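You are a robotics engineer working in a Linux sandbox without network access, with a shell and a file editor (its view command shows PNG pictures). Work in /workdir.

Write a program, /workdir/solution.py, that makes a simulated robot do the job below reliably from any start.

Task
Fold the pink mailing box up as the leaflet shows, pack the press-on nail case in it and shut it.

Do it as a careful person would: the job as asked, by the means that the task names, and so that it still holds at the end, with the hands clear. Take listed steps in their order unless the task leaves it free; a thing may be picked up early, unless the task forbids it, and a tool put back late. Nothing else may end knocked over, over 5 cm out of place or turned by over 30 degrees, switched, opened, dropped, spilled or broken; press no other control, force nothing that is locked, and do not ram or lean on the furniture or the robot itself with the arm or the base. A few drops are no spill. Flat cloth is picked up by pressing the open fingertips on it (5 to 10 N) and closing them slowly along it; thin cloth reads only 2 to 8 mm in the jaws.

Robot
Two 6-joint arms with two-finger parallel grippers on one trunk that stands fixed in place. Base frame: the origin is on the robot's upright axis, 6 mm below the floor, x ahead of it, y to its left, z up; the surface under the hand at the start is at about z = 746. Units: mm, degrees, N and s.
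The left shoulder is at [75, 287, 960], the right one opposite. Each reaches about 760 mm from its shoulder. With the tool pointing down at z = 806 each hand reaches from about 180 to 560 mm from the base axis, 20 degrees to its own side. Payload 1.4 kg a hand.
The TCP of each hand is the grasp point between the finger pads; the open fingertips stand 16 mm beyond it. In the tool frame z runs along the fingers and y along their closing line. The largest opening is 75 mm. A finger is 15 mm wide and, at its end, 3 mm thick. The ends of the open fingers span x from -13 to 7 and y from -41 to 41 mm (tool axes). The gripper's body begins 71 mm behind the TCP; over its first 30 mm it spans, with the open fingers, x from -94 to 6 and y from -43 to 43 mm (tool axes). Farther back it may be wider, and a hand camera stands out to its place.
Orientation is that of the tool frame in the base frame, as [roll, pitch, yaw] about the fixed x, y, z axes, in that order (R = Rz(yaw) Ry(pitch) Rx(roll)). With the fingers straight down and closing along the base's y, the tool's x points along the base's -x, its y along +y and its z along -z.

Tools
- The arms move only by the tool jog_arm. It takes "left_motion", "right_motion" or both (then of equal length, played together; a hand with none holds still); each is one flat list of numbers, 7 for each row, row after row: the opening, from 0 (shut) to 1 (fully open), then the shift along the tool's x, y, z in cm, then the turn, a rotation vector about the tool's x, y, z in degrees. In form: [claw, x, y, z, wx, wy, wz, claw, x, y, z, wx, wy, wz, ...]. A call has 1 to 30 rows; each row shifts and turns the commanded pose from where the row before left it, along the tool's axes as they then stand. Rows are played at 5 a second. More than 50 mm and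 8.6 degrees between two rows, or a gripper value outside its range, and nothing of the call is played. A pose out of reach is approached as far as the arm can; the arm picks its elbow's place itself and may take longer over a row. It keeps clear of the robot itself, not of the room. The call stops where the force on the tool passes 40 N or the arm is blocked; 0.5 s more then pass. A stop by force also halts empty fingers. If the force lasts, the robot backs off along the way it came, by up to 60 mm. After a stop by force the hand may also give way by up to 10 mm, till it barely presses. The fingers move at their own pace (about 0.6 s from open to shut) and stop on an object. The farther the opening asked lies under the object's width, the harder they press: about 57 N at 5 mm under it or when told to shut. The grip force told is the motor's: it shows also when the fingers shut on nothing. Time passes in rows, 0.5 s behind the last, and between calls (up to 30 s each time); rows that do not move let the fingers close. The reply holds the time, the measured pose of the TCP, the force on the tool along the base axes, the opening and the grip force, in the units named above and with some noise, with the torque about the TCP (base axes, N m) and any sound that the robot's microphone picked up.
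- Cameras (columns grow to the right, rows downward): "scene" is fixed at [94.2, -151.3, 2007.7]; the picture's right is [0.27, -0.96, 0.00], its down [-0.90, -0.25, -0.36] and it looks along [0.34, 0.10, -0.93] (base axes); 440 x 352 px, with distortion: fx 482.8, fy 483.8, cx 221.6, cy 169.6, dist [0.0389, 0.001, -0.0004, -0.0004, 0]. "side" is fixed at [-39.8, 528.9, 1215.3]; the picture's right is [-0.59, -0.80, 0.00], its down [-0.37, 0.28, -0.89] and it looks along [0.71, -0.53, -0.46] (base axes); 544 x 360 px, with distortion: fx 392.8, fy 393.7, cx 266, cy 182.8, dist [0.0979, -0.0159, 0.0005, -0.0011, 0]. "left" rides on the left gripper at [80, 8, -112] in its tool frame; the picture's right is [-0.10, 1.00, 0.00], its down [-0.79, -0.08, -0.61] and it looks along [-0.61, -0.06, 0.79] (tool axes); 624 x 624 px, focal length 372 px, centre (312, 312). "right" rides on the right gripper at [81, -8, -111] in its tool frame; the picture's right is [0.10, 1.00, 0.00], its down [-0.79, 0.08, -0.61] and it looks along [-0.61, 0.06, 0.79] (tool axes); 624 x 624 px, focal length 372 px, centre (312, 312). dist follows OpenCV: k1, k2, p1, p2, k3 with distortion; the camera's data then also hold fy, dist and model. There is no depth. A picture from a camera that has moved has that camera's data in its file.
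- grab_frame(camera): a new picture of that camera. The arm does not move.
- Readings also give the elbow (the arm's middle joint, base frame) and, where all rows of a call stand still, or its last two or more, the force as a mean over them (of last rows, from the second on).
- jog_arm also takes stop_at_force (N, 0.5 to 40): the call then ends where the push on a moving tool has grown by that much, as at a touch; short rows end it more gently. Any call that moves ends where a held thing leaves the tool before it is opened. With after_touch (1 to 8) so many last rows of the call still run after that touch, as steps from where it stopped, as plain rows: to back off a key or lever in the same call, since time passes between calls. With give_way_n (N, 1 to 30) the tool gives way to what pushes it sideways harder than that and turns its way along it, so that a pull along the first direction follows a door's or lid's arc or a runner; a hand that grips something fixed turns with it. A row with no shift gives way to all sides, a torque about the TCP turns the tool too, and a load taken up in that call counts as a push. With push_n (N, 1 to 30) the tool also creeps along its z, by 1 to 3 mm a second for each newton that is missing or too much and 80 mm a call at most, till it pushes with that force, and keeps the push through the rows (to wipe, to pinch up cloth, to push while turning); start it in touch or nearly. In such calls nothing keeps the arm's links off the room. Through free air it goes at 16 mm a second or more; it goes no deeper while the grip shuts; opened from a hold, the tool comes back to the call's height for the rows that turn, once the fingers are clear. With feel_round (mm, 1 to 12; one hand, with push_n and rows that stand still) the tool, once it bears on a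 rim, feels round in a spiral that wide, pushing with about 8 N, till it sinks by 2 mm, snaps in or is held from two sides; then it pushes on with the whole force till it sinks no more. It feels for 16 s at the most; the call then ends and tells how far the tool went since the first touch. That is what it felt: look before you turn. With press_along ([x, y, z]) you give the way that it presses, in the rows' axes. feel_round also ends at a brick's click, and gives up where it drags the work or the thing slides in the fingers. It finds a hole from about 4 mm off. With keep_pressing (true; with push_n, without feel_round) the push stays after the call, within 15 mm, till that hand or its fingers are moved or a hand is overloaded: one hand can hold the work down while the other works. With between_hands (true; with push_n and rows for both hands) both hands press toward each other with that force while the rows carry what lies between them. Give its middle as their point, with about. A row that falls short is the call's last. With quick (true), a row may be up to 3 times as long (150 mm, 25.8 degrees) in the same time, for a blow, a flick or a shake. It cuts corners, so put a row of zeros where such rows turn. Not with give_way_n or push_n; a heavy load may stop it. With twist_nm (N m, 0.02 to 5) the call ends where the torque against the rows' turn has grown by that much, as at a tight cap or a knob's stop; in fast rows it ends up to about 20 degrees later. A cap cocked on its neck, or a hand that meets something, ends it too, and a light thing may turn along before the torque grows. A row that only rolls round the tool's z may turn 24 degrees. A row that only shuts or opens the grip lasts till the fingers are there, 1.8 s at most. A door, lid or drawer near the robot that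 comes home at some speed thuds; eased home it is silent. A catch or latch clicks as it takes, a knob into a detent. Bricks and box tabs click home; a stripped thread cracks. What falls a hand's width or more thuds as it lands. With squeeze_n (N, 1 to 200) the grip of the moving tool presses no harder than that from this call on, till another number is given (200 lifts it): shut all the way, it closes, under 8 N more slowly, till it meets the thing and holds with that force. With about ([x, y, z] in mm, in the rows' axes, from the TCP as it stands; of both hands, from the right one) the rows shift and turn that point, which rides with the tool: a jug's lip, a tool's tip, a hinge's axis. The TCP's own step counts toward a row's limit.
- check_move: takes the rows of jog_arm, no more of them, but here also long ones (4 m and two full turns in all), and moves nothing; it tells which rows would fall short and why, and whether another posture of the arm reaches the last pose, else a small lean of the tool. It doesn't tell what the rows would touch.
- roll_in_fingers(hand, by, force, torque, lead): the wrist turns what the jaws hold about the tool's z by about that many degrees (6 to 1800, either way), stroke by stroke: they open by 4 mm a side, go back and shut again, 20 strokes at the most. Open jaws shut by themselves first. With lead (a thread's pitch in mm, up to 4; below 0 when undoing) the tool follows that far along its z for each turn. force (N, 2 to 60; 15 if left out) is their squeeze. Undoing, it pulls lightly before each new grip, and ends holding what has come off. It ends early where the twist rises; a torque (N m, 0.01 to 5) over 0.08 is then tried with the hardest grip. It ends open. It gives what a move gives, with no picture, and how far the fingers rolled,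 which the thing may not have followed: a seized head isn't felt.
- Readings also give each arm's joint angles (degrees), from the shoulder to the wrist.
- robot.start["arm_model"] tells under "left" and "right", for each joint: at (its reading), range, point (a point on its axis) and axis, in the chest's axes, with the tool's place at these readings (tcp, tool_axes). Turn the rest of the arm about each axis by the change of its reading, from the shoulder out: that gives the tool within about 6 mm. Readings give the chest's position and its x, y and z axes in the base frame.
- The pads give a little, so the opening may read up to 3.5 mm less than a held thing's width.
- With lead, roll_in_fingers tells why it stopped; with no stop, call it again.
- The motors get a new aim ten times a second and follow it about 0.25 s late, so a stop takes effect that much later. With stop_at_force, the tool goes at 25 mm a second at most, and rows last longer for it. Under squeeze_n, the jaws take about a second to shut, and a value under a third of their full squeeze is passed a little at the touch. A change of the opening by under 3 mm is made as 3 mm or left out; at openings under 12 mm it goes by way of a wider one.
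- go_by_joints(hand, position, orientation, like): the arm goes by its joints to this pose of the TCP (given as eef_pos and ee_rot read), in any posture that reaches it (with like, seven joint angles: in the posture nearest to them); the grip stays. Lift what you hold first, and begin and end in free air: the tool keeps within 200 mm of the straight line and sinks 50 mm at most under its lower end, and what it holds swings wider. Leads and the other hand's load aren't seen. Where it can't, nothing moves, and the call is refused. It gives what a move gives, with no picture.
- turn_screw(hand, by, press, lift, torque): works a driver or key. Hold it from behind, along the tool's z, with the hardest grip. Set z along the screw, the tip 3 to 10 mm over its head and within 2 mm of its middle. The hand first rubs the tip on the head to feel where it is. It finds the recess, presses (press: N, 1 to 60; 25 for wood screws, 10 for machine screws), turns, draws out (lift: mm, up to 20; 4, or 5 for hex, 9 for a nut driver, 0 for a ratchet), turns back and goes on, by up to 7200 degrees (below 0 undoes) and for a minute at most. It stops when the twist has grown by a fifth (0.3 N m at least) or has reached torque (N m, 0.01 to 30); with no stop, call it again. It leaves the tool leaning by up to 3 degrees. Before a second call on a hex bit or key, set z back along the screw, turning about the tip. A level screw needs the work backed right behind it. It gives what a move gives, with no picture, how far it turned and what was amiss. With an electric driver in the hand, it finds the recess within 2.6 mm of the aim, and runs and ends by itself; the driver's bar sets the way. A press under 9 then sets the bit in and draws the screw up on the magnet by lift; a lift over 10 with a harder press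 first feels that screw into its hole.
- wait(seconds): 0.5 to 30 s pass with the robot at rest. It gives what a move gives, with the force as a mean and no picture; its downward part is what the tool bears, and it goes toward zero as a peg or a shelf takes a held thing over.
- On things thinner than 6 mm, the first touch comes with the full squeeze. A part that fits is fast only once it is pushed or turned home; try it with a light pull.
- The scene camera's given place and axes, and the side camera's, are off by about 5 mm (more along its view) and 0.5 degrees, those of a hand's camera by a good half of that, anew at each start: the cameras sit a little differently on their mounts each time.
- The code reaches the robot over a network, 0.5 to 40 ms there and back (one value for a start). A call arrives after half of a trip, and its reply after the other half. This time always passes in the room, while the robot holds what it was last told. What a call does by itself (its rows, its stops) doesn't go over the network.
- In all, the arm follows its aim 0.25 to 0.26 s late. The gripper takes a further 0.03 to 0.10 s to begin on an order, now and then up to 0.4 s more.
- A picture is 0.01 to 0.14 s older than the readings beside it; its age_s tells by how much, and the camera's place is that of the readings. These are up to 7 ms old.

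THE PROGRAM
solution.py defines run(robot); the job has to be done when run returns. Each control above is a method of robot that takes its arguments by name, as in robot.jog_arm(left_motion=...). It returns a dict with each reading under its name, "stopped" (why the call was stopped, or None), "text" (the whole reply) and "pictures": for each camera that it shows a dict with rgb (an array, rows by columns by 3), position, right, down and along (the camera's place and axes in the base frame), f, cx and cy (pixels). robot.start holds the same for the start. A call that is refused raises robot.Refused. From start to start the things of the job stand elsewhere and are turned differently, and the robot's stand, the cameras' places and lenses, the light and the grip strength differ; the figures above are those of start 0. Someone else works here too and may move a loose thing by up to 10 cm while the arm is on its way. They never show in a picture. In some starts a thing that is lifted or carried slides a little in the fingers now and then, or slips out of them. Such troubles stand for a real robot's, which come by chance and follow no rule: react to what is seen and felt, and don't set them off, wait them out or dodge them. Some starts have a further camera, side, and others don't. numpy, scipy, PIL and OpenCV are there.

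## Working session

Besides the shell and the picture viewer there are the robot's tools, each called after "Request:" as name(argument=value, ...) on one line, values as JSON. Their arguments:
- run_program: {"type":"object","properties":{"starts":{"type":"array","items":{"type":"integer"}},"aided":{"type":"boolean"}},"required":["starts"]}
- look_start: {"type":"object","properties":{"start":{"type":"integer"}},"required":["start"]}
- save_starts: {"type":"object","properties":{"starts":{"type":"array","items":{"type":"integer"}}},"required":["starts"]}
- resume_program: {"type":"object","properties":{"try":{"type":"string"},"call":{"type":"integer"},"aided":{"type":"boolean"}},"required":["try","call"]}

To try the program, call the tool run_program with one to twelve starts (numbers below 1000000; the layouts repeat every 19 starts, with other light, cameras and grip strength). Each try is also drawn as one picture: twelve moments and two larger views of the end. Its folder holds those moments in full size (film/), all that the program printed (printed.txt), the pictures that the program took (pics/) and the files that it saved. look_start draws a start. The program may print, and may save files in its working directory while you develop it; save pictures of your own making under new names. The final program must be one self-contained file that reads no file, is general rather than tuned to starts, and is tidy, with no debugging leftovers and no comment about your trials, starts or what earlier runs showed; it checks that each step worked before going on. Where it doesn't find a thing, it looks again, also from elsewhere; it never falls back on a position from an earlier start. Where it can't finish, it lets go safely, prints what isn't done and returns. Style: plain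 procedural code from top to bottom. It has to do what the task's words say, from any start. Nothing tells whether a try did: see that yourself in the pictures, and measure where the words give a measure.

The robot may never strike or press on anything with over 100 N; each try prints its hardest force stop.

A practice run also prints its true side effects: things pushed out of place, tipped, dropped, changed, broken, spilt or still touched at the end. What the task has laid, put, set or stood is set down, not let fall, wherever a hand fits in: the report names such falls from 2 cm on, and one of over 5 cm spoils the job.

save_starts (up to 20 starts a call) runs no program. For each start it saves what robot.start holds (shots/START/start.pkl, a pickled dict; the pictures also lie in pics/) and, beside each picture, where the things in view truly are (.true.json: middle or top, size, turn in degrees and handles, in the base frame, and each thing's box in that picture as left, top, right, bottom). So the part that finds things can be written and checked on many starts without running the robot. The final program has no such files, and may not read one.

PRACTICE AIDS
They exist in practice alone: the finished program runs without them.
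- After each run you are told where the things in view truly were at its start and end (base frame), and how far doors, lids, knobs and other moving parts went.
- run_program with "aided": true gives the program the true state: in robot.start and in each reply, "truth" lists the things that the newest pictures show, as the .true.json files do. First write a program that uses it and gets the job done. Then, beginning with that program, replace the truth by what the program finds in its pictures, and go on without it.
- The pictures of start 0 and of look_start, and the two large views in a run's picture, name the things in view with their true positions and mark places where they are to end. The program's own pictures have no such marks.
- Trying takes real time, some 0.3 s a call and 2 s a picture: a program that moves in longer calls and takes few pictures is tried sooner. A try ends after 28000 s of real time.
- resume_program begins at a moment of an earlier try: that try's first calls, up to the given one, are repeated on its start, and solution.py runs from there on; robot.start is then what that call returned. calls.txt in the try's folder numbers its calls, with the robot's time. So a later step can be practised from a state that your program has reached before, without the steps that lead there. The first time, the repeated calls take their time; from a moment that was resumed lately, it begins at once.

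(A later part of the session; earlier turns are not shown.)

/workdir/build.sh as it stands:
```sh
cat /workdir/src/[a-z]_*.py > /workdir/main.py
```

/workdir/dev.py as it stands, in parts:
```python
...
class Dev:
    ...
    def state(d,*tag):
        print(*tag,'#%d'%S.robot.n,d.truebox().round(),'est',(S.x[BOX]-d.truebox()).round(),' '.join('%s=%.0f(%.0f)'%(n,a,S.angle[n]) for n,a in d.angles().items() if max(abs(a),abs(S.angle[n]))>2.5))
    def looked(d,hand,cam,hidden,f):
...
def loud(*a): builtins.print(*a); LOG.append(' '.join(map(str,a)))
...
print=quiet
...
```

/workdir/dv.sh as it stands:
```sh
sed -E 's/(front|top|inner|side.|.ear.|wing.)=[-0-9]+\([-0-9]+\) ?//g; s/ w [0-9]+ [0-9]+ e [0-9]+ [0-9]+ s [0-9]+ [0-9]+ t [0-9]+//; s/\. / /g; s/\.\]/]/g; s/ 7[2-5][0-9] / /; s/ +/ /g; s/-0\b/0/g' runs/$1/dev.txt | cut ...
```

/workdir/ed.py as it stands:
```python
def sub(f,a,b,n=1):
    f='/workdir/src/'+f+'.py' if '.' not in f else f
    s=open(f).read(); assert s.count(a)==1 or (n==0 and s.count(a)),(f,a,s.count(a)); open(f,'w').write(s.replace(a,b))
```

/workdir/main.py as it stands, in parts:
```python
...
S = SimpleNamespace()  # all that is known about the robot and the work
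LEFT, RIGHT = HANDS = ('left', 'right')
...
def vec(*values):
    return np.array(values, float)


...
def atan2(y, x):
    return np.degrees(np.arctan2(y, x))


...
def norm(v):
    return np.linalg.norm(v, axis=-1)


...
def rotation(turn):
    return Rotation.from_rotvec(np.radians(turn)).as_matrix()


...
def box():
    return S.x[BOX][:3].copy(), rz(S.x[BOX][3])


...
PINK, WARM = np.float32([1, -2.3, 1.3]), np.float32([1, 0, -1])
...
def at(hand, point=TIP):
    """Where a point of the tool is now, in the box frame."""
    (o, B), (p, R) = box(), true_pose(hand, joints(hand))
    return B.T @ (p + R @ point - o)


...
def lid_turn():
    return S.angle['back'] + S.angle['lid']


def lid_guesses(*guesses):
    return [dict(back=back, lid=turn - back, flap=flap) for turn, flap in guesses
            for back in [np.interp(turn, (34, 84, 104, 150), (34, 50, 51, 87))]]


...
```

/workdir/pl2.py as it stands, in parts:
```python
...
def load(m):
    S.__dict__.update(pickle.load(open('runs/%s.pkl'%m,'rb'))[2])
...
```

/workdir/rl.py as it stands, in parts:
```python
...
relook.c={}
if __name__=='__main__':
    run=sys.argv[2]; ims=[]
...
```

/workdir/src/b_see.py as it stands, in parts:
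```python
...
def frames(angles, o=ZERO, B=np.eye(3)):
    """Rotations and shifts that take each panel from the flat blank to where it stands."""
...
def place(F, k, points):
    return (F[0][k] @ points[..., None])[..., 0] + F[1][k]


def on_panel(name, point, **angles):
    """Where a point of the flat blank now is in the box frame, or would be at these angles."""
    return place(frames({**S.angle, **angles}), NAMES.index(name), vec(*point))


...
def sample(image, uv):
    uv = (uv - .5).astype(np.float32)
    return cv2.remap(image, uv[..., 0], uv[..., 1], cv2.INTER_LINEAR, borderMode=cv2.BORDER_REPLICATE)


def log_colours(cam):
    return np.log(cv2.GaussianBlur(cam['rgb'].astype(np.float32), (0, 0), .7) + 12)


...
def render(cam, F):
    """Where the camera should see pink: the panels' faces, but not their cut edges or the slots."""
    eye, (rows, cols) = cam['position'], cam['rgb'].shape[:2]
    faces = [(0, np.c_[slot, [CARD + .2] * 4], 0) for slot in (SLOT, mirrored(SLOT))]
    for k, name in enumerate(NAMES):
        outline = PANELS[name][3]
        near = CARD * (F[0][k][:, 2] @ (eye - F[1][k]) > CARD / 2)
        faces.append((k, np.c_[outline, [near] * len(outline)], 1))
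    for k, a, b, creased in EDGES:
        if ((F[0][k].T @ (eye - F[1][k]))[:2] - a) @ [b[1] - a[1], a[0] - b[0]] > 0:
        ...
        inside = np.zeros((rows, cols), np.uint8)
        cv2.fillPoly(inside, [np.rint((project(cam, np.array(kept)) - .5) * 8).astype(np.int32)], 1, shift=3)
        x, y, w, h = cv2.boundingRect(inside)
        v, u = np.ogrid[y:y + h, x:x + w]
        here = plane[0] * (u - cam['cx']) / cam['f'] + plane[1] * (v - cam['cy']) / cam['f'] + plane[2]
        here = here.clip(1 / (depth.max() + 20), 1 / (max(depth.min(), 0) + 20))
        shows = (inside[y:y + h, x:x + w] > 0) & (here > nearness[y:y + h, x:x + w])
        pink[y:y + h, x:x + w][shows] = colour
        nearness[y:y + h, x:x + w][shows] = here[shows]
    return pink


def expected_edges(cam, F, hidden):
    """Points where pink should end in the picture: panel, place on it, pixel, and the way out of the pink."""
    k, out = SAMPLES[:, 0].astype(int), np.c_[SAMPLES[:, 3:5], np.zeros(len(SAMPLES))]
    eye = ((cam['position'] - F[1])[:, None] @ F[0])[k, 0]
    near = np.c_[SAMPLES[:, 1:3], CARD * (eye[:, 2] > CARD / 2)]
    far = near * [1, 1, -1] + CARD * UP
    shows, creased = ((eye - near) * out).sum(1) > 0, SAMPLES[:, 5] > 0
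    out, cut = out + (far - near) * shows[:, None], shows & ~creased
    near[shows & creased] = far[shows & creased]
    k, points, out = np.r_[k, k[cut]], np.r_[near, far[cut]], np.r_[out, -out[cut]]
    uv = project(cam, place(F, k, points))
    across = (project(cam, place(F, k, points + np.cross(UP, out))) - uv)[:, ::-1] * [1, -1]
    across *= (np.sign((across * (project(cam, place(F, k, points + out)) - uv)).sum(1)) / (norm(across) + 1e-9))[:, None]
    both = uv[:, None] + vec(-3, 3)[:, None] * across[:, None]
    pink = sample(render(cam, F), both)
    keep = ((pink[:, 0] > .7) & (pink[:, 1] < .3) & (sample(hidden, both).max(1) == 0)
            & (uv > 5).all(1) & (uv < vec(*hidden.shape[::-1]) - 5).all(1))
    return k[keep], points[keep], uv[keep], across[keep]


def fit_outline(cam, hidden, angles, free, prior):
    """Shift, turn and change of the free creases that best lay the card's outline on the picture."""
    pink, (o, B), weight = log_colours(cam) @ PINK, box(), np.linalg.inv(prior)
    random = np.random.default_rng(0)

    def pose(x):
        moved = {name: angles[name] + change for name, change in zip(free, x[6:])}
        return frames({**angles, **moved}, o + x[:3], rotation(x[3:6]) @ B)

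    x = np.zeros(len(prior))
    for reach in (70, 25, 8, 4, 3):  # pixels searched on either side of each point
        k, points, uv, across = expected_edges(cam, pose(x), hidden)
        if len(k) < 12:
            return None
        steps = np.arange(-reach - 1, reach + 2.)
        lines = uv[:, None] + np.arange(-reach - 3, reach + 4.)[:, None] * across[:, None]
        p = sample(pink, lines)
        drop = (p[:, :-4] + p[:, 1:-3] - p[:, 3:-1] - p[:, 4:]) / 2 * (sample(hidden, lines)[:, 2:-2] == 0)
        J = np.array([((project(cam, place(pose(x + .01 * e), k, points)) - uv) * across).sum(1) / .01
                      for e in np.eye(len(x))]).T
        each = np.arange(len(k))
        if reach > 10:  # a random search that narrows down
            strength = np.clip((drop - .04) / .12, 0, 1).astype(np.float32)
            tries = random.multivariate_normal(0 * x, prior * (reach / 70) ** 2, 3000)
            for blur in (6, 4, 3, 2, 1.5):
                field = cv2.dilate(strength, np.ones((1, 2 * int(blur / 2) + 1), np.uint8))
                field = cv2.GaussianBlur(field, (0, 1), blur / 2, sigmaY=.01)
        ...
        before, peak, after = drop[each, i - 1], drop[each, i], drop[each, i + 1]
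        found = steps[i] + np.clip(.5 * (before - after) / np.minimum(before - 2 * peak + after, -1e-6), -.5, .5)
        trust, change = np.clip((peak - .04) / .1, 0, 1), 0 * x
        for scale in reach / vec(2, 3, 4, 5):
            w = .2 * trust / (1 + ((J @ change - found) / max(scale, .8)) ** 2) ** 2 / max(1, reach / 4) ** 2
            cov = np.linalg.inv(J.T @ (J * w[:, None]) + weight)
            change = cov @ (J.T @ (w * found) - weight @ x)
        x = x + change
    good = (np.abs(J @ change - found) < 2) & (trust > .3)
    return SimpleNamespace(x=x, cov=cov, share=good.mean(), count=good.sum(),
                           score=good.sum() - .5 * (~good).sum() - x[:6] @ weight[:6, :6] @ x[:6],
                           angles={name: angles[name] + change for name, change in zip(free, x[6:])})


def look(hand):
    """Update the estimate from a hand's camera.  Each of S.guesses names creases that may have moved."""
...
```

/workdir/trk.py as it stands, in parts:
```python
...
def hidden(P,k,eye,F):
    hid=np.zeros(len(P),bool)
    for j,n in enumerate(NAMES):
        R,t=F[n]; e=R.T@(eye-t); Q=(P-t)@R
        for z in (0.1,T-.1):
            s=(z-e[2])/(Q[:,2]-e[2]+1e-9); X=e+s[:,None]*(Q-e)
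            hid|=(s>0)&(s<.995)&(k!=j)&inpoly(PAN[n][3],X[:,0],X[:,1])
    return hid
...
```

```bash
cd /workdir && for s in 2 3 4 5 7; do echo == $s; sh dv.sh 092_start$s | awk '/done raising the lid/{p=1} p{print} /off/{if(p)exit}' | grep "tuck\|off" | tail -n +4 | cut -c1-100; done
```

```text
== 2
 tuck 158 [-57 76] [ 1 -3 -1] [ 1 0 0 0 0 0] L [-9 70 29] | b 85 l 74 f 77 [425 46 14]
 tuck 158 [-51 74] [ 2 -5 -1] [ 1 0 0 0 0 0] L [-10 70 28] | b 85 l 75 f 83 [425 48 14]
 tuck 158 [-51 74] [ 6 -4 2] [ 1 0 0 0 0 0] L [-9 69 28] | b 85 l 75 f 87 [425 49 15]
 tuck 158 [-51 74] [ 6 -3 1] [ 1 0 0 0 -1 0] L [-10 69 27] | b 85 l 76 f 86 [425 50 15]
 tuck 158 [-51 74] [ 5 -4 1] [ 1 1 0 0 -1 0] L [-9 68 27] | b 85 l 76 f 89 [425 50 15]
 tuck 158 [-51 74] [-2 0 -4] [ 2 1 1 0 -1 0] L [-9 68 27] | b 84 l 73 f 105 [425 50 15]
 tuck 160 [-52 69] [-3 1 -4] [ 2 0 1 0 -2 0] L [-10 68 28] | b 84 l 74 f 108 [425 50 15]
 tuck 164 [-53 60] [-3 3 -2] [ 1 0 1 0 -2 1] L [-8 64 32] | b 86 l 75 f 120 [426 48 15]
 tuck 162 [-53 63] [-4 4 -5] [ 1 0 1 0 -2 1] L [-9 63 33] | b 88 l 73 f 127 [426 45 14]
 tuck 163 [-53 62] [-4 2 -4] [ 1 -1 0 0 -1 1] L [-10 65 35] | b 91 l 70 f 122 [426 44 13]
 tuck 163 [-53 62] [-3 0 -4] [ 1 -1 0 1 -2 0] L [-10 64 36] | b 91 l 70 f 122 [427 42 13]
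 tuck 163 [-53 62] [-3 0 -3] [ 1 -1 -1 0 -2 0] L [-9 64 38] | b 91 l 70 f 120 [429 40 14]
 tuck 162 [-53 64] [-1 -1 1] [ 1 -1 -1 0 -2 0] L [-9 65 39] | b 91 l 70 f 121 [430 39 14]
 tuck 163 [-53 61] [-1 -1 2] [ 1 -1 -1 -1 -3 1] L [-9 67 40] | b 91 l 70 f 119 [430 38 14]
 tuck 164 [-53 59] [ 1 0 2] [ 1 0 0 -1 -3 1] L [-8 67 41] | b 90 l 73 f 121 [432 38 15]
 tuck 166 [-54 56] [ 0 0 0] [ 1 0 0 -1 -3 0] L [-9 67 41] | b 90 l 75 f 122 [433 37 15]
 tuck 167 [-54 53] [0 0 -1] [ 1 0 0 -1 -3 0] L [-8 67 42] | b 90 l 77 f 121 [433 37 15]
 off | b 87 l 92 f 87 [431 39 16]
== 3
 tuck 158 [-57 76] [ 1 -3 -2] [0 0 0 1 0 -1] L [-4 69 30] | b 90 l 69 f 82 [404 -9 15]
 tuck 158 [-51 74] [ 0 -4 -2] [ 0 0 0 1 0 -1] L [-5 69 30] | b 88 l 69 f 96 [403 -9 15]
 tuck 158 [-51 74] [0 -2 -3] [ 0 -1 0 1 0 0] L [-3 68 30] | b 87 l 69 f 102 [403 -9 15]
 tuck 158 [-51 74] [ 0 -2 -3] [ 0 -1 0 1 0 0] L [-2 67 30] | b 86 l 69 f 105 [403 -9 15]
 tuck 158 [-51 72] [-1 -1 -2] [ 0 -1 0 1 -1 0] L [-3 67 32] | b 87 l 69 f 107 [403 -9 15]
 tuck 158 [-51 72] [-1 -1 -3] [ 0 -1 0 1 -2 0] L [-3 66 33] | b 89 l 67 f 112 [404 -9 15]
 tuck 159 [-51 70] [-1 -1 -1] [ 0 -1 0 1 -2 0] L [-3 65 34] | b 90 l 66 f 113 [404 -9 15]
 tuck 159 [-52 70] [-1 0 0] [ 0 -1 0 1 -2 0] L [-3 64 35] | b 90 l 66 f 114 [404 -10 15]
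 tuck 159 [-51 70] [0 -1 0] [ 0 -1 0 1 -3 0] L [-3 62 36] | b 90 l 66 f 119 [405 -12 15]
 tuck 159 [-51 71] [-1 0 0] [ 0 -1 0 0 -3 0] L [-4 64 36] | b 91 l 66 f 121 [405 -12 15]
 tuck 159 [-51 71] [1 1 0] [ 0 -1 0 0 -3 0] L [-3 64 37] | b 90 l 65 f 121 [407 -14 15]
 tuck 158 [-51 72] [0 1 0] [ 0 -1 1 0 -2 0] L [-2 64 37] | b 91 l 65 f 120 [408 -14 16]
 tuck 158 [-51 72] [0 1 1] [ 0 -1 0 0 -2 0] L [-2 65 38] | b 91 l 65 f 118 [408 -15 16]
 tuck 158 [-51 73] [-1 0 0] [ 0 -1 0 1 -2 0] L [-3 64 38] | b 91 l 65 f 118 [409 -16 16]
 tuck 158 [-51 73] [0 0 1] [ 0 -1 0 0 -2 0] L [-2 64 38] | b 91 l 65 f 118 [409 -16 16]
 tuck 158 [-51 73] [-1 1 1] [ 0 -1 0 0 -2 0] L [-3 65 38] | b 91 l 65 f 118 [409 -16 16]
 tuck 158 [-51 73] [1 0 1] [ 0 -1 1 0 -2 0] L [-2 64 39] | b 91 l 64 f 119 [409 -16 16]
 off | b 86 l 84 f 91 [414 -25 17]
== 4
 tuck 158 [-57 76] [ 0 -3 0] [ 0 0 0 0 0 0] L [-3 73 29] | b 89 l 70 f 68 [422 37 14]
 tuck 158 [-51 74] [ 0 -4 -2] [ 0 0 0 0 0 0] L [-2 74 30] | b 87 l 74 f 75 [421 38 14]
 tuck 158 [-51 74] [ 2 -3 0] [ 1 0 0 0 0 0] L [-2 69 29] | b 85 l 75 f 88 [422 39 14]
 tuck 158 [-51 74] [ 3 -4 1] [ 1 0 0 0 0 0] L [-3 67 29] | b 84 l 75 f 88 [422 39 14]
 tuck 158 [-51 74] [ 2 -2 1] [ 1 1 0 0 -1 0] L [-3 67 28] | b 84 l 74 f 91 [422 39 14]
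 tuck 158 [-51 74] [ 4 -1 4] [ 1 1 -1 1 -1 0] L [-3 66 28] | b 84 l 73 f 96 [422 39 14]
 tuck 159 [-52 69] [ 1 0 -7] [ 2 1 0 1 -1 0] L [-3 68 29] | b 85 l 76 f 100 [422 41 15]
 tuck 162 [-53 63] [-3 -1 -4] [ 1 0 0 0 -2 0] L [-2 67 30] | b 85 l 78 f 102 [422 42 15]
 tuck 165 [-53 58] [-1 0 -2] [ 1 0 0 0 -2 0] L [-3 66 32] | b 85 l 79 f 104 [422 42 15]
 tuck 167 [-54 53] [0 1 -1] [ 1 0 0 0 -2 1] L [-2 66 32] | b 86 l 82 f 109 [422 42 15]
 off | b 86 l 87 f 90 [422 41 15]
== 5
 tuck 158 [-57 76] [ 1 -4 -1] [ 0 0 0 -1 1 0] L [-8 70 29] | b 86 l 74 f 76 [410 -10 13]
 tuck 158 [-51 74] [ 3 -5 0] [ 1 0 0 -1 0 0] L [-8 71 27] | b 85 l 75 f 84 [411 -7 14]
 tuck 158 [-51 74] [ 7 -4 1] [ 1 0 0 0 0 0] L [-8 69 27] | b 84 l 75 f 88 [411 -7 14]
 tuck 158 [-51 74] [ 2 -2 -2] [ 1 0 0 0 -1 0] L [-7 68 27] | b 84 l 73 f 100 [411 -7 14]
 tuck 160 [-52 69] [ 4 -1 -1] [ 1 0 0 0 -1 0] L [-7 68 28] | b 85 l 75 f 102 [411 -7 14]
 tuck 162 [-53 64] [ 3 -1 -1] [ 1 0 1 0 -2 1] L [-7 67 28] | b 85 l 77 f 105 [411 -7 14]
 tuck 164 [-53 60] [1 0 0] [ 1 0 1 1 -2 1] L [-8 68 30] | b 85 l 78 f 106 [411 -7 14]
 tuck 165 [-53 58] [-3 1 -3] [ 1 0 0 1 -3 1] L [-7 67 32] | b 86 l 78 f 109 [411 -7 14]
 tuck 166 [-54 54] [-3 1 -1] [ 1 0 0 1 -3 1] L [-6 64 34] | b 89 l 76 f 120 [412 -9 14]
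 tuck 167 [-54 53] [-4 2 -2] [ 1 0 0 0 -2 1] L [-6 64 35] | b 91 l 75 f 125 [413 -11 14]
 tuck 168 [-54 51] [-4 2 -2] [ 1 0 0 0 -2 1] L [-7 64 36] | b 91 l 75 f 126 [414 -14 13]
 off | b 87 l 89 f 89 [415 -16 13]
== 7
 tuck 158 [-57 76] [ 1 -1 0] [ 0 0 0 0 1 0] L [-8 74 29] | b 90 l 67 f 78 [433 -5 14]
 tuck 158 [-51 74] [ 1 -3 -3] [ 0 0 -1 0 0 0] L [-9 73 30] | b 89 l 69 f 87 [433 -4 14]
 tuck 158 [-51 74] [ 5 -4 0] [ 1 0 -1 0 0 0] L [-8 69 29] | b 86 l 73 f 90 [433 -4 14]
 tuck 158 [-51 74] [ 3 -3 -1] [ 1 0 0 0 -1 0] L [-8 69 28] | b 84 l 73 f 93 [433 -4 14]
 tuck 158 [-51 74] [-2 -2 -6] [ 1 0 0 0 -1 0] L [-8 69 29] | b 84 l 73 f 101 [433 -4 14]
 tuck 160 [-52 68] [-5 -1 -4] [ 1 0 0 0 -2 0] L [-8 67 29] | b 85 l 75 f 104 [433 -4 14]
 tuck 162 [-53 63] [ 4 -1 1] [ 1 0 -1 0 -2 0] L [-8 68 30] | b 85 l 77 f 103 [433 -4 14]
 tuck 164 [-53 60] [ 6 -2 4] [ 1 0 0 0 -2 1] L [-8 68 30] | b 85 l 79 f 96 [433 -4 14]
 tuck 167 [-54 53] [ 3 -3 1] [ 1 0 0 1 -2 1] L [-8 67 30] | b 86 l 82 f 95 [433 -4 14]
 off | b 86 l 86 f 90 [432 -3 14]
```

```bash
cd /workdir && cat > t12.py <<'E'
import glob,pickle,sys
from dev import *
rows=[]
for run in sys.argv[1:]:
  for d in sorted(glob.glob('runs/%s_start*'%run)):
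    L=[pickle.load(open(f,'rb')) for f in sorted(glob.glob(d+'/look*.pkl'))]
    for a,b in zip(L,L[1:]):
        T=a['true']
        if T['back']+T['lid']>150 and a['S']['guesses'][0].get('flap')==95:
            S.__dict__.update(b['S']); S.reply=a['reply']
            f=at(RIGHT); c=on_panel('flap',(0,240,1.5)); dd=f-c
            ang=(180-atan2(dd[2],-dd[1]))%360-lid_turn()
            rows.append((T['flap'],ang,norm(dd[1:]),dd[1],f[1]-on_panel('flap',(0,259,-2),back=85,lid=lid_turn()-85,flap=108)[1],lid_turn()-T['back']-T['lid'],int(d.split('start')[1])))
R=np.array(rows); print(len(R))
for j,n in ((1,'ang'),(3,'dy'),(4,'old')):
    ok=R[:,2]>8; A=np.c_[R[ok,j],np.ones(ok.sum())]; k=np.linalg.lstsq(A,R[ok,0],rcond=None)[0]; print(n,k,(A@k-R[ok,0]).std())
for lo in range(70,130,5):
    m=(R[:,1]>=lo)&(R[:,1]<lo+5); print(lo,np.sort(R[m,0]).round().astype(int).tolist())
E
python3 t12.py 092 089 088
```

```text
144
ang [ 0.8 27.5] 10.560847198203538
dy [  0.8 102.4] 14.215950096905706
old [  0.8 100.5] 14.418647431956595
70 [68, 72, 75, 75, 77, 80, 81, 83]
75 [77, 78, 79, 79, 80, 80, 81, 81, 83, 84, 85]
80 [74, 79, 79, 79, 79, 79, 81, 82, 83, 83, 83, 85, 86, 86, 86, 86, 87, 88, 89, 89]
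85 [69, 79, 79, 82, 85, 87, 87, 88, 88, 88, 88, 88, 89, 90, 90, 91, 91, 96]
90 [79, 79, 79, 80, 89, 91, 92, 95, 95, 95, 96, 96, 98]
95 [79, 83, 93, 95, 96, 96, 99, 100, 100, 100, 101, 101, 102, 102, 102, 102, 103, 104, 105, 105, 105, 106, 107, 112, 113, 114]
100 [68, 99, 104, 104, 104, 105, 105, 106, 109, 109, 118, 118, 118, 118, 119, 119, 119, 120, 121, 121, 122]
105 [108, 113, 121, 121, 121, 122]
110 [63, 115, 119, 120, 120, 120, 122, 123, 124]
115 [118, 120, 125, 125, 126, 127]
120 []
125 []
```

```bash
cd /workdir && sh dv.sh 092_start15 | awk '/done raising the lid/{p=1} p{print}' | cut -c1-130 | head -40; sh dv.sh 092_start18 | awk '/Trouble with shut/{p=1} p{print}' | cut -c1-130 | head -20; sh dv.sh 092_start5 | awk '/ off /{p=1} p{print}' | cut -c1-130 | head -20
```

```text
 done raising the lid #445 [412 -7 14] est [-2 1 -1 0] back=36(33) lid=0(4) flap=51(50) 
 check #460 [414 -11 13] est [-1 5 -1 1] back=91(91) lid=60(60) flap=51(51) 
 check #463 [414 -11 14] est [ 0 3 -1 0] back=91(91) lid=64(63) flap=51(49) 
 tuck 155 [-66 90] [0 0 1] [0 0 0 0 0 0] L [-8 72 29] | b 90 l 64 f 54 [413 -12 14]
 tuck 156 [-64 85] [ 0 -1 -1] [0 0 1 -1 0 0] L [-8 72 29] | b 90 l 66 f 58 [413 -9 14]
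 tuck 157 [-61 80] [ 0 -2 1] [ 0 0 0 0 0 0] L [-8 72 29] | b 90 l 67 f 64 [413 -8 14]
 tuck 158 [-57 76] [0 -2 0] [ 0 0 0 0 0 0] L [-9 73 29] | b 89 l 69 f 76 [413 -8 14]
 tuck 158 [-51 74] [0 -3 -3] [ 0 0 0 0 0 0] L [-9 75 28] | b 85 l 75 f 77 [413 -7 14]
 check #472 [413 -7 14] est [-2 4 -1 1] back=85(87) lid=75(74) flap=77(95) 
 tuck 158 [-51 74] [ 4 -3 1] [ 1 0 0 0 0 0] L [-6 70 28] | b 85 l 75 f 89 [413 -7 14]
 check #475 [413 -7 14] est [-2 6 -1 0] back=85(85) lid=75(74) flap=89(95) 
 tuck 158 [-51 74] [ 4 -4 1] [ 1 0 0 0 -1 0] L [-7 68 28] | b 84 l 74 f 90 [413 -7 14]
 look 478 r 0.49 83 [ 4.2 1.1 0.1 0 0 0.2]
Trouble with shutting the lid: the lid is not where it should be
 trouble #478 [413 -7 14] est [-2 6 -1 1] back=84(85) lid=74(74) flap=91(95) 
 drew r 7/7 [ 0 -65.5 22 ] w8.8
 to [410 0 15] #491 [412 -5 15] est [ 0 0 -1 0] back=44(38) lid=40(48) flap=90(60) 
 check #506 [414 -10 15] est [0 5 -1 1] back=91(88) lid=51(54) flap=52(49) 
Trouble with shutting the lid: the lid does not come over
 trouble #506 [414 -10 15] est [0 5 -1 1] back=91(88) lid=51(54) flap=52(49) 
 check #528 [416 -7 13] est [-1 5 -1 1] back=91(84) lid=50(58) flap=52(44) 
Trouble with shutting the lid: the lid does not come over
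 trouble #528 [416 -7 13] est [-1 5 -1 1] back=91(84) lid=50(58) flap=52(44) 
 check #550 [415 1 13] est [-2 5 -1 0] back=91(85) lid=51(58) flap=51(46) 
Trouble with shutting the lid: the lid does not come over
 trouble #550 [415 1 13] est [-2 5 -1 0] back=91(85) lid=51(58) flap=51(46) 
end | b 50 l 42 f 51 [413 10 11]
Trouble with shutting the lid: the flap does not go in
 trouble #503 [422 19 10] est [-1 13 -1 3] back=84(84) lid=70(70) flap=39(59) 
 look 509 l 0.52 81 [ 2.1 -26.7 0.1 0 0 4.2]
 look 529 r 0.59 109 [ 2.4 -12.8 0.5 0.1 0.1 -3.3]
 check #529 [433 -9 10] est [-6 14 -2 3] back=85(83) lid=60(67) flap=51(56) 
 check #532 [433 -9 10] est [ 1 13 -1 3] back=85(85) lid=60(61) flap=51(51) 
Trouble with shutting the lid: the lid does not stay down
 trouble #532 [433 -9 10] est [ 1 13 -1 3] back=85(85) lid=60(61) flap=51(51) 
 look 538 l 0.42 115 [ 1.3 -30.3 0.2 0 0 3.5]
 drew r 4/4 [ 0 -65.5 22 ] w8.9
 to [414 28 15] #548 [425 12 12] est [-4 16 -2 3] back=43(43) lid=50(49) flap=51(59) 
 check #563 [434 -1 9] est [-8 17 -2 3] back=78(85) lid=62(56) flap=51(52) 
Trouble with shutting the lid: the lid does not come over
 trouble #563 [434 -1 9] est [-8 17 -2 3] back=78(85) lid=62(56) flap=51(52) 
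 drew r 3/3 [ 0 -65.5 22 ] w8.9
 to [414 28 15] #578 [418 13 12] est [-5 17 -2 3] back=50(50) lid=51(51) flap=51(51) 
 check #593 [426 3 10] est [-7 18 -3 3] back=80(86) lid=61(55) flap=51(52) 
Trouble with shutting the lid: the lid does not come over
 trouble #593 [426 3 10] est [-7 18 -3 3] back=80(86) lid=61(55) flap=51(52) 
Traceback (most recent call last):
Trouble with shutting the lid: it does not look done
 trouble #508 [415 -16 13] est [ 8 3 -2 1] back=87(88) lid=93(88) flap=86(90) 
 press [ 1 -44 60] [0.1 0.2 0 0.1 0.1 0.3] | b 87 l 93 f 86 [415 -16 13]
 press [ 2 -45 51] [0.2 0.3 0.4 0.3 0.2 0.3] | b 87 l 93 f 86 [415 -16 13]
 press [ -1 -46 45] [0.3 0.3 0.5 0.1 0.2 0.2] | b 87 l 94 f 86 [415 -16 13]
 press [ -1 -46 45] [0.3 0.2 0.4 0.1 0.2 0.2] | b 87 l 94 f 86 [415 -16 13]
 press [ -1 -46 45] [0.3 0.1 0.2 0 0.3 0.2] | b 87 l 94 f 86 [415 -16 13]
 check #522 [414 -16 13] est [ 9 3 -2 1] back=87(88) lid=94(93) flap=86(88) 
 MARK s18 522
 done shutting the lid #522 [414 -16 13] est [ 9 3 -2 1] back=87(88) lid=94(93) flap=86(88) 
end | b 87 l 94 f 86 [414 -16 13]
```

```bash
cd /workdir && python3 - <<'E'
import cv2,numpy as np
a=[cv2.imread('runs/092_start%d/look%03d.jpg'%x) for x in ((15,478),(18,538),(18,529))]
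cv2.imwrite('tmp/a.png',np.hstack(a))
E
grep -c "look" runs/092_start*/dev.txt
```

```text
runs/092_start15/dev.txt:2
runs/092_start16/dev.txt:0
runs/092_start18/dev.txt:3
runs/092_start2/dev.txt:0
runs/092_start3/dev.txt:0
runs/092_start4/dev.txt:0
runs/092_start5/dev.txt:1
runs/092_start7/dev.txt:2
```

View /workdir/tmp/a.png

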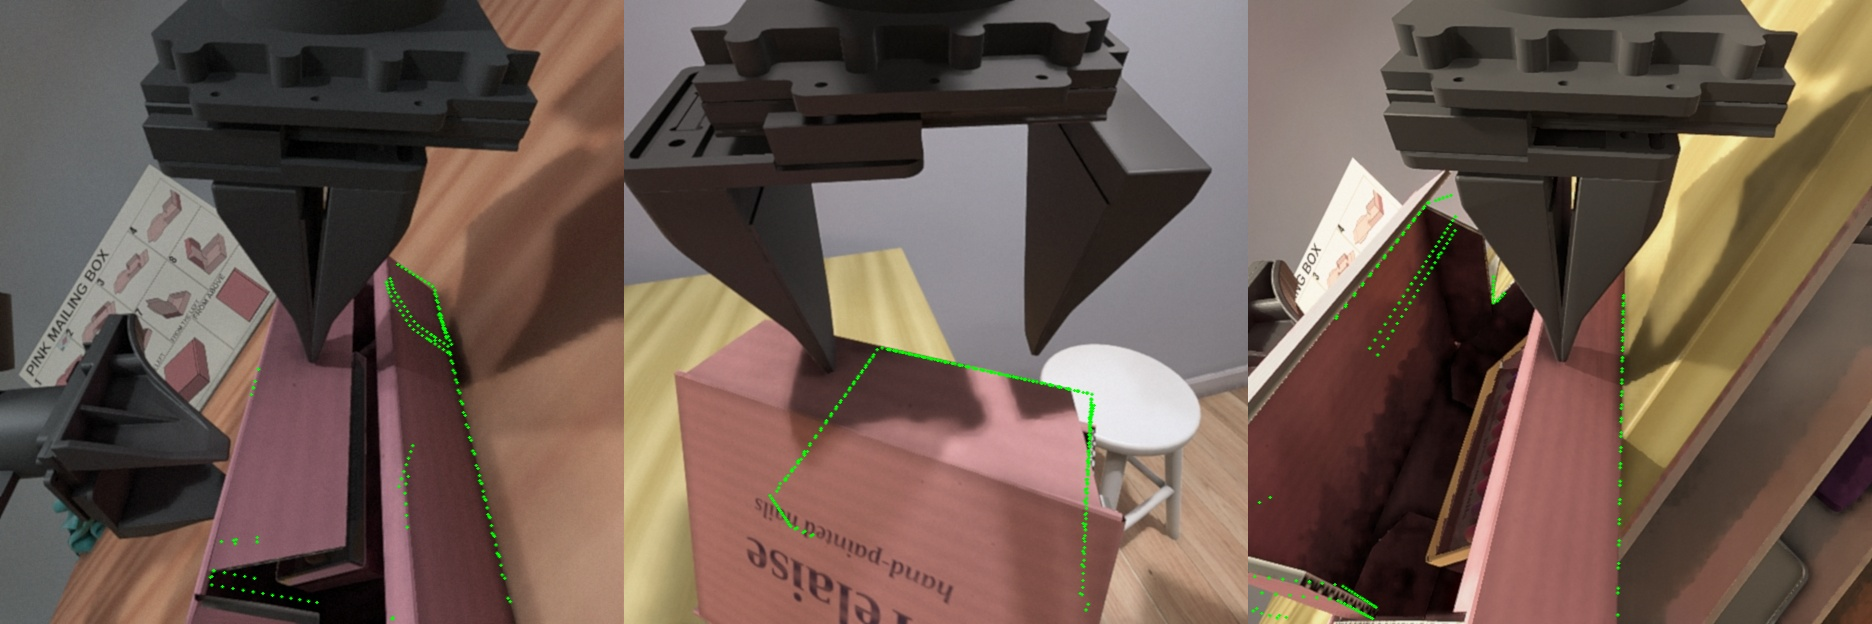

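```bash
cd /workdir && cat rl.py; cat > t13.py <<'E'
import glob,pickle,sys,time
from dev import *
S.dev=Dev(); out={}
def looked(hand,cam,hidden,f):
    out['f']=f; out['cam']=cam; out['h']=hidden
S.dev.looked=looked
def draw():
    f,cam=out['f'],out['cam']; im=cam['rgb'][...,::-1].copy()
    for u in expected_edges(cam,frames({**S.angle,**f.angles},out['o']+f.x[:3],rotation(f.x[3:6])@out['B']),out['h'])[2]: cv2.circle(im,tuple(((u-.5)*4).round().astype(int)),4,(0,255,0),-1,cv2.LINE_AA,2)
    return im[::-1,::-1][150:]
def replay(fn,prep=None):
    a=pickle.load(open(fn,'rb')); d,n=fn[:-12],int(fn[-7:-4])
    S.doubts,S.looks=[{}],dict.fromkeys(HANDS,0)
    S.__dict__.update(a['S']); S.reply=a['reply']
    pics=sorted(glob.glob(d+'/pics/*_%s.png'%a['hand'])); small=cv2.imread(fn[:-3]+'jpg',cv2.IMREAD_REDUCED_GRAYSCALE_4)[::-1,::-1].astype(int)
    if d+a['hand'] not in out: out[d+a['hand']]=[cv2.imread(p,cv2.IMREAD_REDUCED_GRAYSCALE_4) for p in pics]
    import json
    p=min(range(len(pics)),key=lambda i:np.abs(out[d+a['hand']][i]-small).mean())
    cam=dict(a['cam'],rgb=cv2.imread(pics[p])[...,::-1]); main.picture=lambda h:cam
    out['o'],out['B']=box()
    if prep: prep()
    return look(a['hand']),a
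if __name__=='__main__':
  rows=[]
  for d in sorted(glob.glob('runs/092_start*')):
    for fn in sorted(glob.glob(d+'/look*.pkl')):
        a=pickle.load(open(fn,'rb')); T=a['true']
        if T['back']+T['lid']>135 and len(a['S']['guesses'])>1 and int(fn[-7:-4])%2:
            def prep():
                if 'keep' not in sys.argv: S.cargo=[]
            ok,_=replay(fn,prep); f=out['f']
            rows.append((int(d.split('start')[1]),int(fn[-7:-4]),f.share,f.count,lid_turn()-T['back']-T['lid'],S.angle['back']-T['back'],S.angle['flap']-T['flap'],T['flap']))
  R=np.array(rows); pickle.dump(R,open('tmp/R.pkl','wb')); print(len(R)); np.set_printoptions(precision=2)
  print(np.percentile(R[:,2:7],[0,5,25,50,75,95,100],axis=0).T)
E
time python3 t13.py keep; python3 t13.py
```

```text
"""replay saved looks offline: rl.py module run n..."""
import sys,glob,pickle,importlib,cv2,numpy as np
from types import SimpleNamespace
np.set_printoptions(precision=1,suppress=True,linewidth=200)
def relook(M,run,n,edit=None):
    d=pickle.load(open('runs/%s/look%03d.pkl'%(run,n),'rb')); S=M.S
    S.__dict__.update(d['S']); S.reply=d['reply']
    ref=cv2.imread('runs/%s/look%03d.jpg'%(run,n))[::-1,::-1][::8,::8].astype(int)
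    key=(run,d['hand'])
    if key not in relook.c: relook.c[key]={f:cv2.imread(f)[::8,::8].astype(int) for f in glob.glob('runs/%s/pics/*%s.png'%(run,d['hand']))}
    f=min(relook.c[key],key=lambda f:np.abs(relook.c[key][f]-ref).mean())
    cam={**d['cam'],'rgb':cv2.imread(f)[...,::-1]}; out=SimpleNamespace(true=d['true'],cam=cam)
    M.picture=lambda h:cam
    def looked(hand,cam,hidden,fit):
        out.fit=fit; im=cam['rgb'][...,::-1].copy()
        if fit:
            o,B=M.box()
            for u in M.expected_edges(cam,M.frames({**S.angle,**fit.angles},o+fit.x[:3],M.rotation(fit.x[3:6])@B),hidden)[2]: cv2.circle(im,tuple(((u-.5)*4).round().astype(int)),4,(0,255,0),-1,cv2.LINE_AA,2)
        out.im=im[::-1,::-1]
    S.dev=SimpleNamespace(looked=looked)
    if edit: edit(S)
    out.ok=M.look(d['hand']); return out
relook.c={}
if __name__=='__main__':
    run=sys.argv[2]; ims=[]
    ns=[int(a) for a in sys.argv[3:]] or [int(f[-7:-4]) for f in sorted(glob.glob('runs/%s/look*.pkl'%run))]
    for n in ns:
        s=str(n)
        for m in sys.argv[1].split(','):
            o=relook(importlib.import_module(m),run,n); f=o.fit
            s+=' | %.2f %3d %s %s'%(f.share,f.count,f.x[[0,1,2,5]],' '.join('%s%+.0f'%(k,v-o.true[k]) for k,v in f.angles.items() if abs(v-o.true[k])>3 and k not in('top','inner'))) if f else ' | none'
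        print(s); ims.append(cv2.resize(o.im,(500,500)))
    cv2.imwrite('tmp/a.png',np.hstack(ims[-3:]))
71
[[  0.7    0.79   0.86   0.9    0.93   0.96   0.99]
 [ 65.    80.5   90.5  104.   191.   269.5  299.  ]
 [ -0.47  -0.37  -0.02   0.33   0.88   1.98   5.52]
 [ -4.68  -4.11  -0.34   0.79   2.05   3.45 
71
[[  0.58   0.72   0.82   0.87   0.93   0.96   0.98]
 [ 54.    80.    96.5  116.   211.   315.5  334.  ]
 [ -7.98  -0.4    0.01   0.34   1.14   2.38   5.94]
 [ -5.08  -3.89  -0.53   0.78   1.72   3.43 
real	0m22.631s
user	0m40.929s
sys	0m0.227s
```

```bash
cd /workdir && sed -i 's/ and int(fn\[-7:-4\])%2:/:/; s/^  print(np.percentile(R\[:,2:7\],\[0,5,25,50,75,95,100\],axis=0).T)/  loud(np.percentile(R[:,2:7],[0,5,25,50,75,95,100],axis=0).T); loud(R[(R[:,2]<.62)|(abs(R[:,4])>3)].round(1))/' t13.py; python3 t13.py keep; python3 t13.py
```

```text
155
[[  0.44   0.77   0.86   0.91   0.94   0.98   0.99]
 [ 56.    78.4   91.   110.   212.   269.6  311.  ]
 [-10.12  -1.93   0.01   0.39   0.89   2.01   8.  ]
 [ -6.35  -4.41  -0.9    0.71   1.94   3.34   6.98]
 [-76.42 -26.77  -7.1    1.    12.4   19.79  31.8 ]]
[[ 15.  478.    0.4  95.    1.    0.5   4.4  90.6]
 [ 16.  686.    1.   57.   -5.5  -1.6  14.4  80.6]
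 [ 16.  698.    0.7  56.  -10.1  -0.5  26.4  68.6]
 [ 18.  529.    0.8 122.    5.5  -0.7 -18.6  51.3]
 [  3.  482.    1.  230.   -6.3  -3.5   0.3  89.7]
 [  4.  478.    0.7  76.   -3.8   0.6   7.2  87.8]
 [  4.  514.    0.9 269.    8.   -0.7  -2.1  90.1]
 [  5.  508.    0.9 247.   -3.8   1.2   3.8  86.2]]
155
[[  0.56   0.73   0.83   0.88   0.93   0.97   0.99]
 [ 53.    80.4   98.   123.   222.   324.   336.  ]
 [-11.64  -0.85   0.02   0.41   1.02   2.35   7.6 ]
 [ -5.32  -4.09  -1.01   0.71   1.86   3.34   5.7 ]
 [-79.2  -27.4   -6.66   0.91  12.35  20.47  48.57]]
[[ 15.  478.    0.6 121.    1.    0.6   4.4  90.6]
 [ 16.  475.    0.9  54.   -4.2   1.7  15.7  79.3]
 [ 16.  631.    0.8  59.   -8.    0.8  12.4  82.6]
 [ 16.  686.    0.7  61.  -11.6  -4.3  14.4  80.6]
 [ 16.  698.    0.9  53.   -5.8   1.7  26.4  68.6]
 [ 16.  715.    0.9 286.    5.5  -3.5  48.6  40.8]
 [ 18.  529.    0.6 111.    5.9  -0.5   0.9  51.3]
 [  3.  447.    0.9  85.    3.2  -2.5 -24.1 119.1]
 [  3.  486.    1.  318.    6.6  -1.4  -1.7  89.7]
 [  4.  510.    0.9 268.   -7.3  -1.6  -0.1  90.1]
 [  4.  514.    0.9 301.    7.6  -0.7  -2.1  90.1]
 [  5.  500.    0.9 304.    5.5   1.2  -1.   89. ]]
```

```bash
cd /workdir && cp -r src tmp/src_092 && python3 - <<'E'
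from ed import sub
sub('b_see','''    """Where the camera should see pink: the panels' faces, but not their cut edges or the slots."""''','''    """Where the camera should see pink (the panels' faces, not their cut edges or the slots), and how far off."""''')
sub('b_see',"""        nearness[y:y + h, x:x + w][shows] = here[shows]
    return pink
""","""        nearness[y:y + h, x:x + w][shows] = here[shows]
    return pink, 1 / nearness.clip(1e-4)
""")
sub('b_see','''    """Points where pink should end in the picture: panel, place on it, pixel, and the way out of the pink."""''','''    """Points where a pink face ends in the picture: panel, place on it, pixel, way out, and whether pink lies behind."""''')
sub('b_see',"""    pink = sample(render(cam, F), both)
    keep = ((pink[:, 0] > .7) & (pink[:, 1] < .3) & (sample(hidden, both).max(1) == 0)
            & (uv > 5).all(1) & (uv < vec(*hidden.shape[::-1]) - 5).all(1))
    return k[keep], points[keep], uv[keep], across[keep]
""","""    pink, depth = (sample(image, both) for image in render(cam, F))
    depth -= ((place(F, k, points) - cam['position']) @ cam['along'])[:, None]
    over_pink = (pink[:, 1] > .7) & (np.abs(depth[:, 0]) < 6) & (depth[:, 1] > 15)
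    keep = ((pink[:, 0] > .7) & ((pink[:, 1] < .3) | over_pink) & (sample(hidden, both).max(1) == 0)
            & (uv > 5).all(1) & (uv < vec(*hidden.shape[::-1]) - 5).all(1))
    return k[keep], points[keep], uv[keep], across[keep], over_pink[keep]
""")
sub('b_see',"""    pink, (o, B), weight = log_colours(cam) @ PINK, box(), np.linalg.inv(prior)
""","""    colours, (o, B), weight = log_colours(cam), box(), np.linalg.inv(prior)
""")
sub('b_see',"k, points, uv, across = expected_edges","k, points, uv, across, over_pink = expected_edges")
sub('b_see',"""        p = sample(pink, lines)
        drop = (p[:, :-4] + p[:, 1:-3] - p[:, 3:-1] - p[:, 4:]) / 2 * (sample(hidden, lines)[:, 2:-2] == 0)
""","""        c = sample(colours, lines)
        c = (c[:, :-4] + c[:, 1:-3] - c[:, 3:-1] - c[:, 4:]) / 2
        drop = np.where(over_pink[:, None], .35 * np.abs(c.mean(-1)), c @ PINK) * (sample(hidden, lines)[:, 2:-2] == 0)
""")
sub('b_see',"""    good = (np.abs(J @ change - found) < 2) & (trust > .3)
""","""    good = (np.abs(J @ change - found) < 2) & (trust > .3)
    good = good[good | ~over_pink]
""")
E
sh build.sh; python3 t13.py
```

```text
155
[[  0.46   0.75   0.85   0.91   0.94   0.97   0.99]
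 [ 88.    97.7  140.   194.   269.   358.6  377.  ]
 [-12.99  -0.76  -0.01   0.46   1.24   4.99   9.46]
 [ -9.96  -3.41  -0.3    1.04   2.31   3.79   9.58]
 [-79.1  -32.49  -4.35   2.33  11.38  19.49  31.27]]
[[ 16.  516.    0.8 285.    9.4   1.7  18.   43.8]
 [ 16.  582.    0.8 290.    9.5  -0.7   3.7  51.4]
 [ 16.  715.    0.9 351.    5.9  -2.5  21.8  40.8]
 [ 18.  503.    0.8 270.    9.3   1.9  21.9  39.3]
 [ 18.  529.    0.6 137.    4.7  -6.6   4.7  51.3]
 [  3.  447.    0.8 153.    4.6  -2.6 -28.3 119.1]
 [  3.  453.    0.7 154.    4.8  -0.  -27.3 120.9]
 [  3.  465.    0.7 148.    6.1  -2.2 -20.3 118.3]
 [  3.  471.    0.5 120.    0.6  -4.7 -23.7 118.7]
 [  3.  482.    0.9 304.  -11.6  -1.9 -20.7  89.7]
 [  3.  486.    1.  319.    6.6  -1.3  -1.7  89.7]
 [  4.  510.    0.8 315.  -10.6  -0.3 -30.8  90.1]
 [  4.  514.    0.9 304.    7.6  -0.5  -2.1  90.1]
 [  5.  496.    0.8 306.  -13.    0.9 -28.8  89. ]
 [  5.  500.    0.9 304.    5.5   1.2  -1.   89. ]
 [  7.  520.    0.8 300.   -9.3   0.2 -22.   90.5]]
```

```bash
cd /workdir && cat > t14.py <<'E'
from t13 import *
ims=[]
for a in sys.argv[2:]:
    s,n=map(int,a.split(':'))
    def prep():
        if S.packed: S.cargo=[]
    ok,d=replay('runs/%s_start%d/look%03d.pkl'%(sys.argv[1],s,n),prep); ims.append(cv2.resize(draw(),None,fx=.8,fy=.8,interpolation=cv2.INTER_AREA))
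    loud(a,'%.2f'%out['f'].share,out['f'].x[:6],' '.join('%s=%.0f(%.0f)'%(k,d['true'][k],S.angle[k]) for k in ('back','lid','flap')),d['S']['guesses'][:2])
cv2.imwrite('tmp/a.png',np.hstack(ims))
E
python3 t14.py 092 16:516 5:496 3:465
```

```text
16:516 0.75 [  5.1 -18.   -0.6   0.   -0.1  -0.3] back=84(85) lid=70(77) flap=44(62) [{'back': np.float64(87.0), 'lid': np.float64(84.0), 'flap': 90}, {'back': np.float64(87.0), 'lid': np.float64(72.0), 'flap': np.float64(59.753792104247474)}]
5:496 0.81 [ 1.1 -4.4 -0.1 -0.   0.  -0.5] back=87(88) lid=89(76) flap=89(60) [{'back': np.float64(87.0), 'lid': np.float64(84.0), 'flap': 90}, {'back': np.float64(87.0), 'lid': np.float64(72.0), 'flap': np.float64(59.61610150722183)}]
3:465 0.75 [ 1.4 -0.2 -0.2 -0.   0.   0.3] back=91(88) lid=65(73) flap=118(98) [{'back': np.float64(87.0), 'lid': np.float64(71.26869414991467), 'flap': 95}, {'back': np.float64(84.07984759558539), 'lid': np.float64(62.188846554329274), 'flap': np.float64(59.049517838633065)}]
```

View /workdir/tmp/a.png

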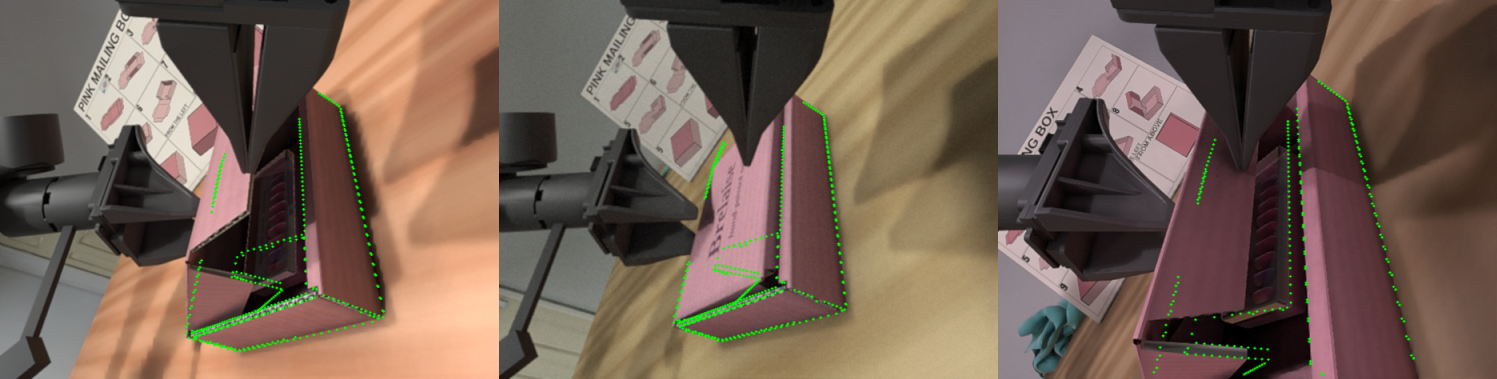

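```bash
cd /workdir && python3 - <<'E'
from ed import sub
sub('b_see',"""    good = good[good | ~over_pink]
    return SimpleNamespace(x=x, cov=cov, share=good.mean(), count=good.sum(),""","""    return SimpleNamespace(x=x, cov=cov, share=good[good | ~over_pink].mean(), count=good.sum(),""")
sub('b_see',"score=good.sum() - .5 * (~good).sum() -","score=good.sum() - (~good).sum() -")
sub('/workdir/t13.py',"""                if 'keep' not in sys.argv: S.cargo=[]
""","""                if 'keep' not in sys.argv: S.cargo=[]
                g=S.guesses[0]
                if 'more' in sys.argv and g['flap']==95:
                    t=g['back']+g['lid']; S.guesses=lid_guesses((t,80),(t,98),(t,116),(t-12,50))
""")
E
sh build.sh; python3 t13.py;  python3 t13.py more
```

```text
155
[[  0.45   0.76   0.86   0.92   0.94   0.97   0.99]
 [ 83.    96.4  140.   193.   269.   357.2  376.  ]
 [-11.63  -0.51   0.01   0.51   1.27   4.73   9.46]
 [ -9.96  -3.41  -0.4    1.03   2.31   3.79   9.58]
 [-79.1  -28.32  -1.71   2.48  11.38  19.49  31.27]]
[[ 16.  516.    0.8 285.    9.4   1.7  18.   43.8]
 [ 16.  582.    0.8 290.    9.5  -0.7   3.7  51.4]
 [ 16.  715.    0.9 351.    5.9  -2.5  21.8  40.8]
 [ 18.  503.    0.8 270.    9.3   1.9  21.9  39.3]
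 [ 18.  529.    0.6 137.    4.7  -6.6   4.7  51.3]
 [  3.  447.    0.8 153.    4.6  -2.6 -28.3 119.1]
 [  3.  453.    0.7 154.    4.8  -0.  -27.3 120.9]
 [  3.  465.    0.7 148.    6.1  -2.2 -20.3 118.3]
 [  3.  471.    0.4  83.    0.6  -4.7 -23.7 118.7]
 [  3.  482.    0.9 304.  -11.6  -1.9 -20.7  89.7]
 [  3.  486.    1.  319.    6.6  -1.3  -1.7  89.7]
 [  5.  485.    0.8 219.    3.7  -0.8 -29.9 126.1]
 [  5.  500.    0.9 304.    5.5   1.2  -1.   89. ]]
155
[[  0.61   0.79   0.89   0.92   0.95   0.98   1.  ]
 [ 86.    97.7  153.5  196.   276.   357.2  376.  ]
 [-11.63  -0.39   0.03   0.39   1.06   3.17   9.46]
 [ -8.42  -2.2    0.06   1.4    2.41   4.08   5.41]
 [-67.6   -6.64  -0.23   2.19   7.42  21.36  41.11]]
[[ 16.  466.    0.9 164.    3.5   0.3  21.3  89.1]
 [ 16.  516.    0.8 285.    9.4   1.7  18.   43.8]
 [ 16.  582.    0.8 290.    9.5  -0.7   3.7  51.4]
 [ 16.  701.    0.9  86.   -3.1   1.8  11.3  68.5]
 [ 16.  715.    0.9 351.    5.9  -2.5  21.8  40.8]
 [ 18.  503.    0.8 270.    9.3   1.9  21.9  39.3]
 [ 18.  529.    0.6 137.    4.7  -6.6   4.7  51.3]
 [  3.  482.    0.9 304.  -11.6  -1.9 -20.7  89.7]
 [  3.  486.    1.  319.    6.6  -1.3  -1.7  89.7]
 [  5.  485.    0.8 219.    3.   -0.  -10.8 126.1]
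 [  5.  500.    0.9 304.    5.5   1.2  -1.   89. ]]
```

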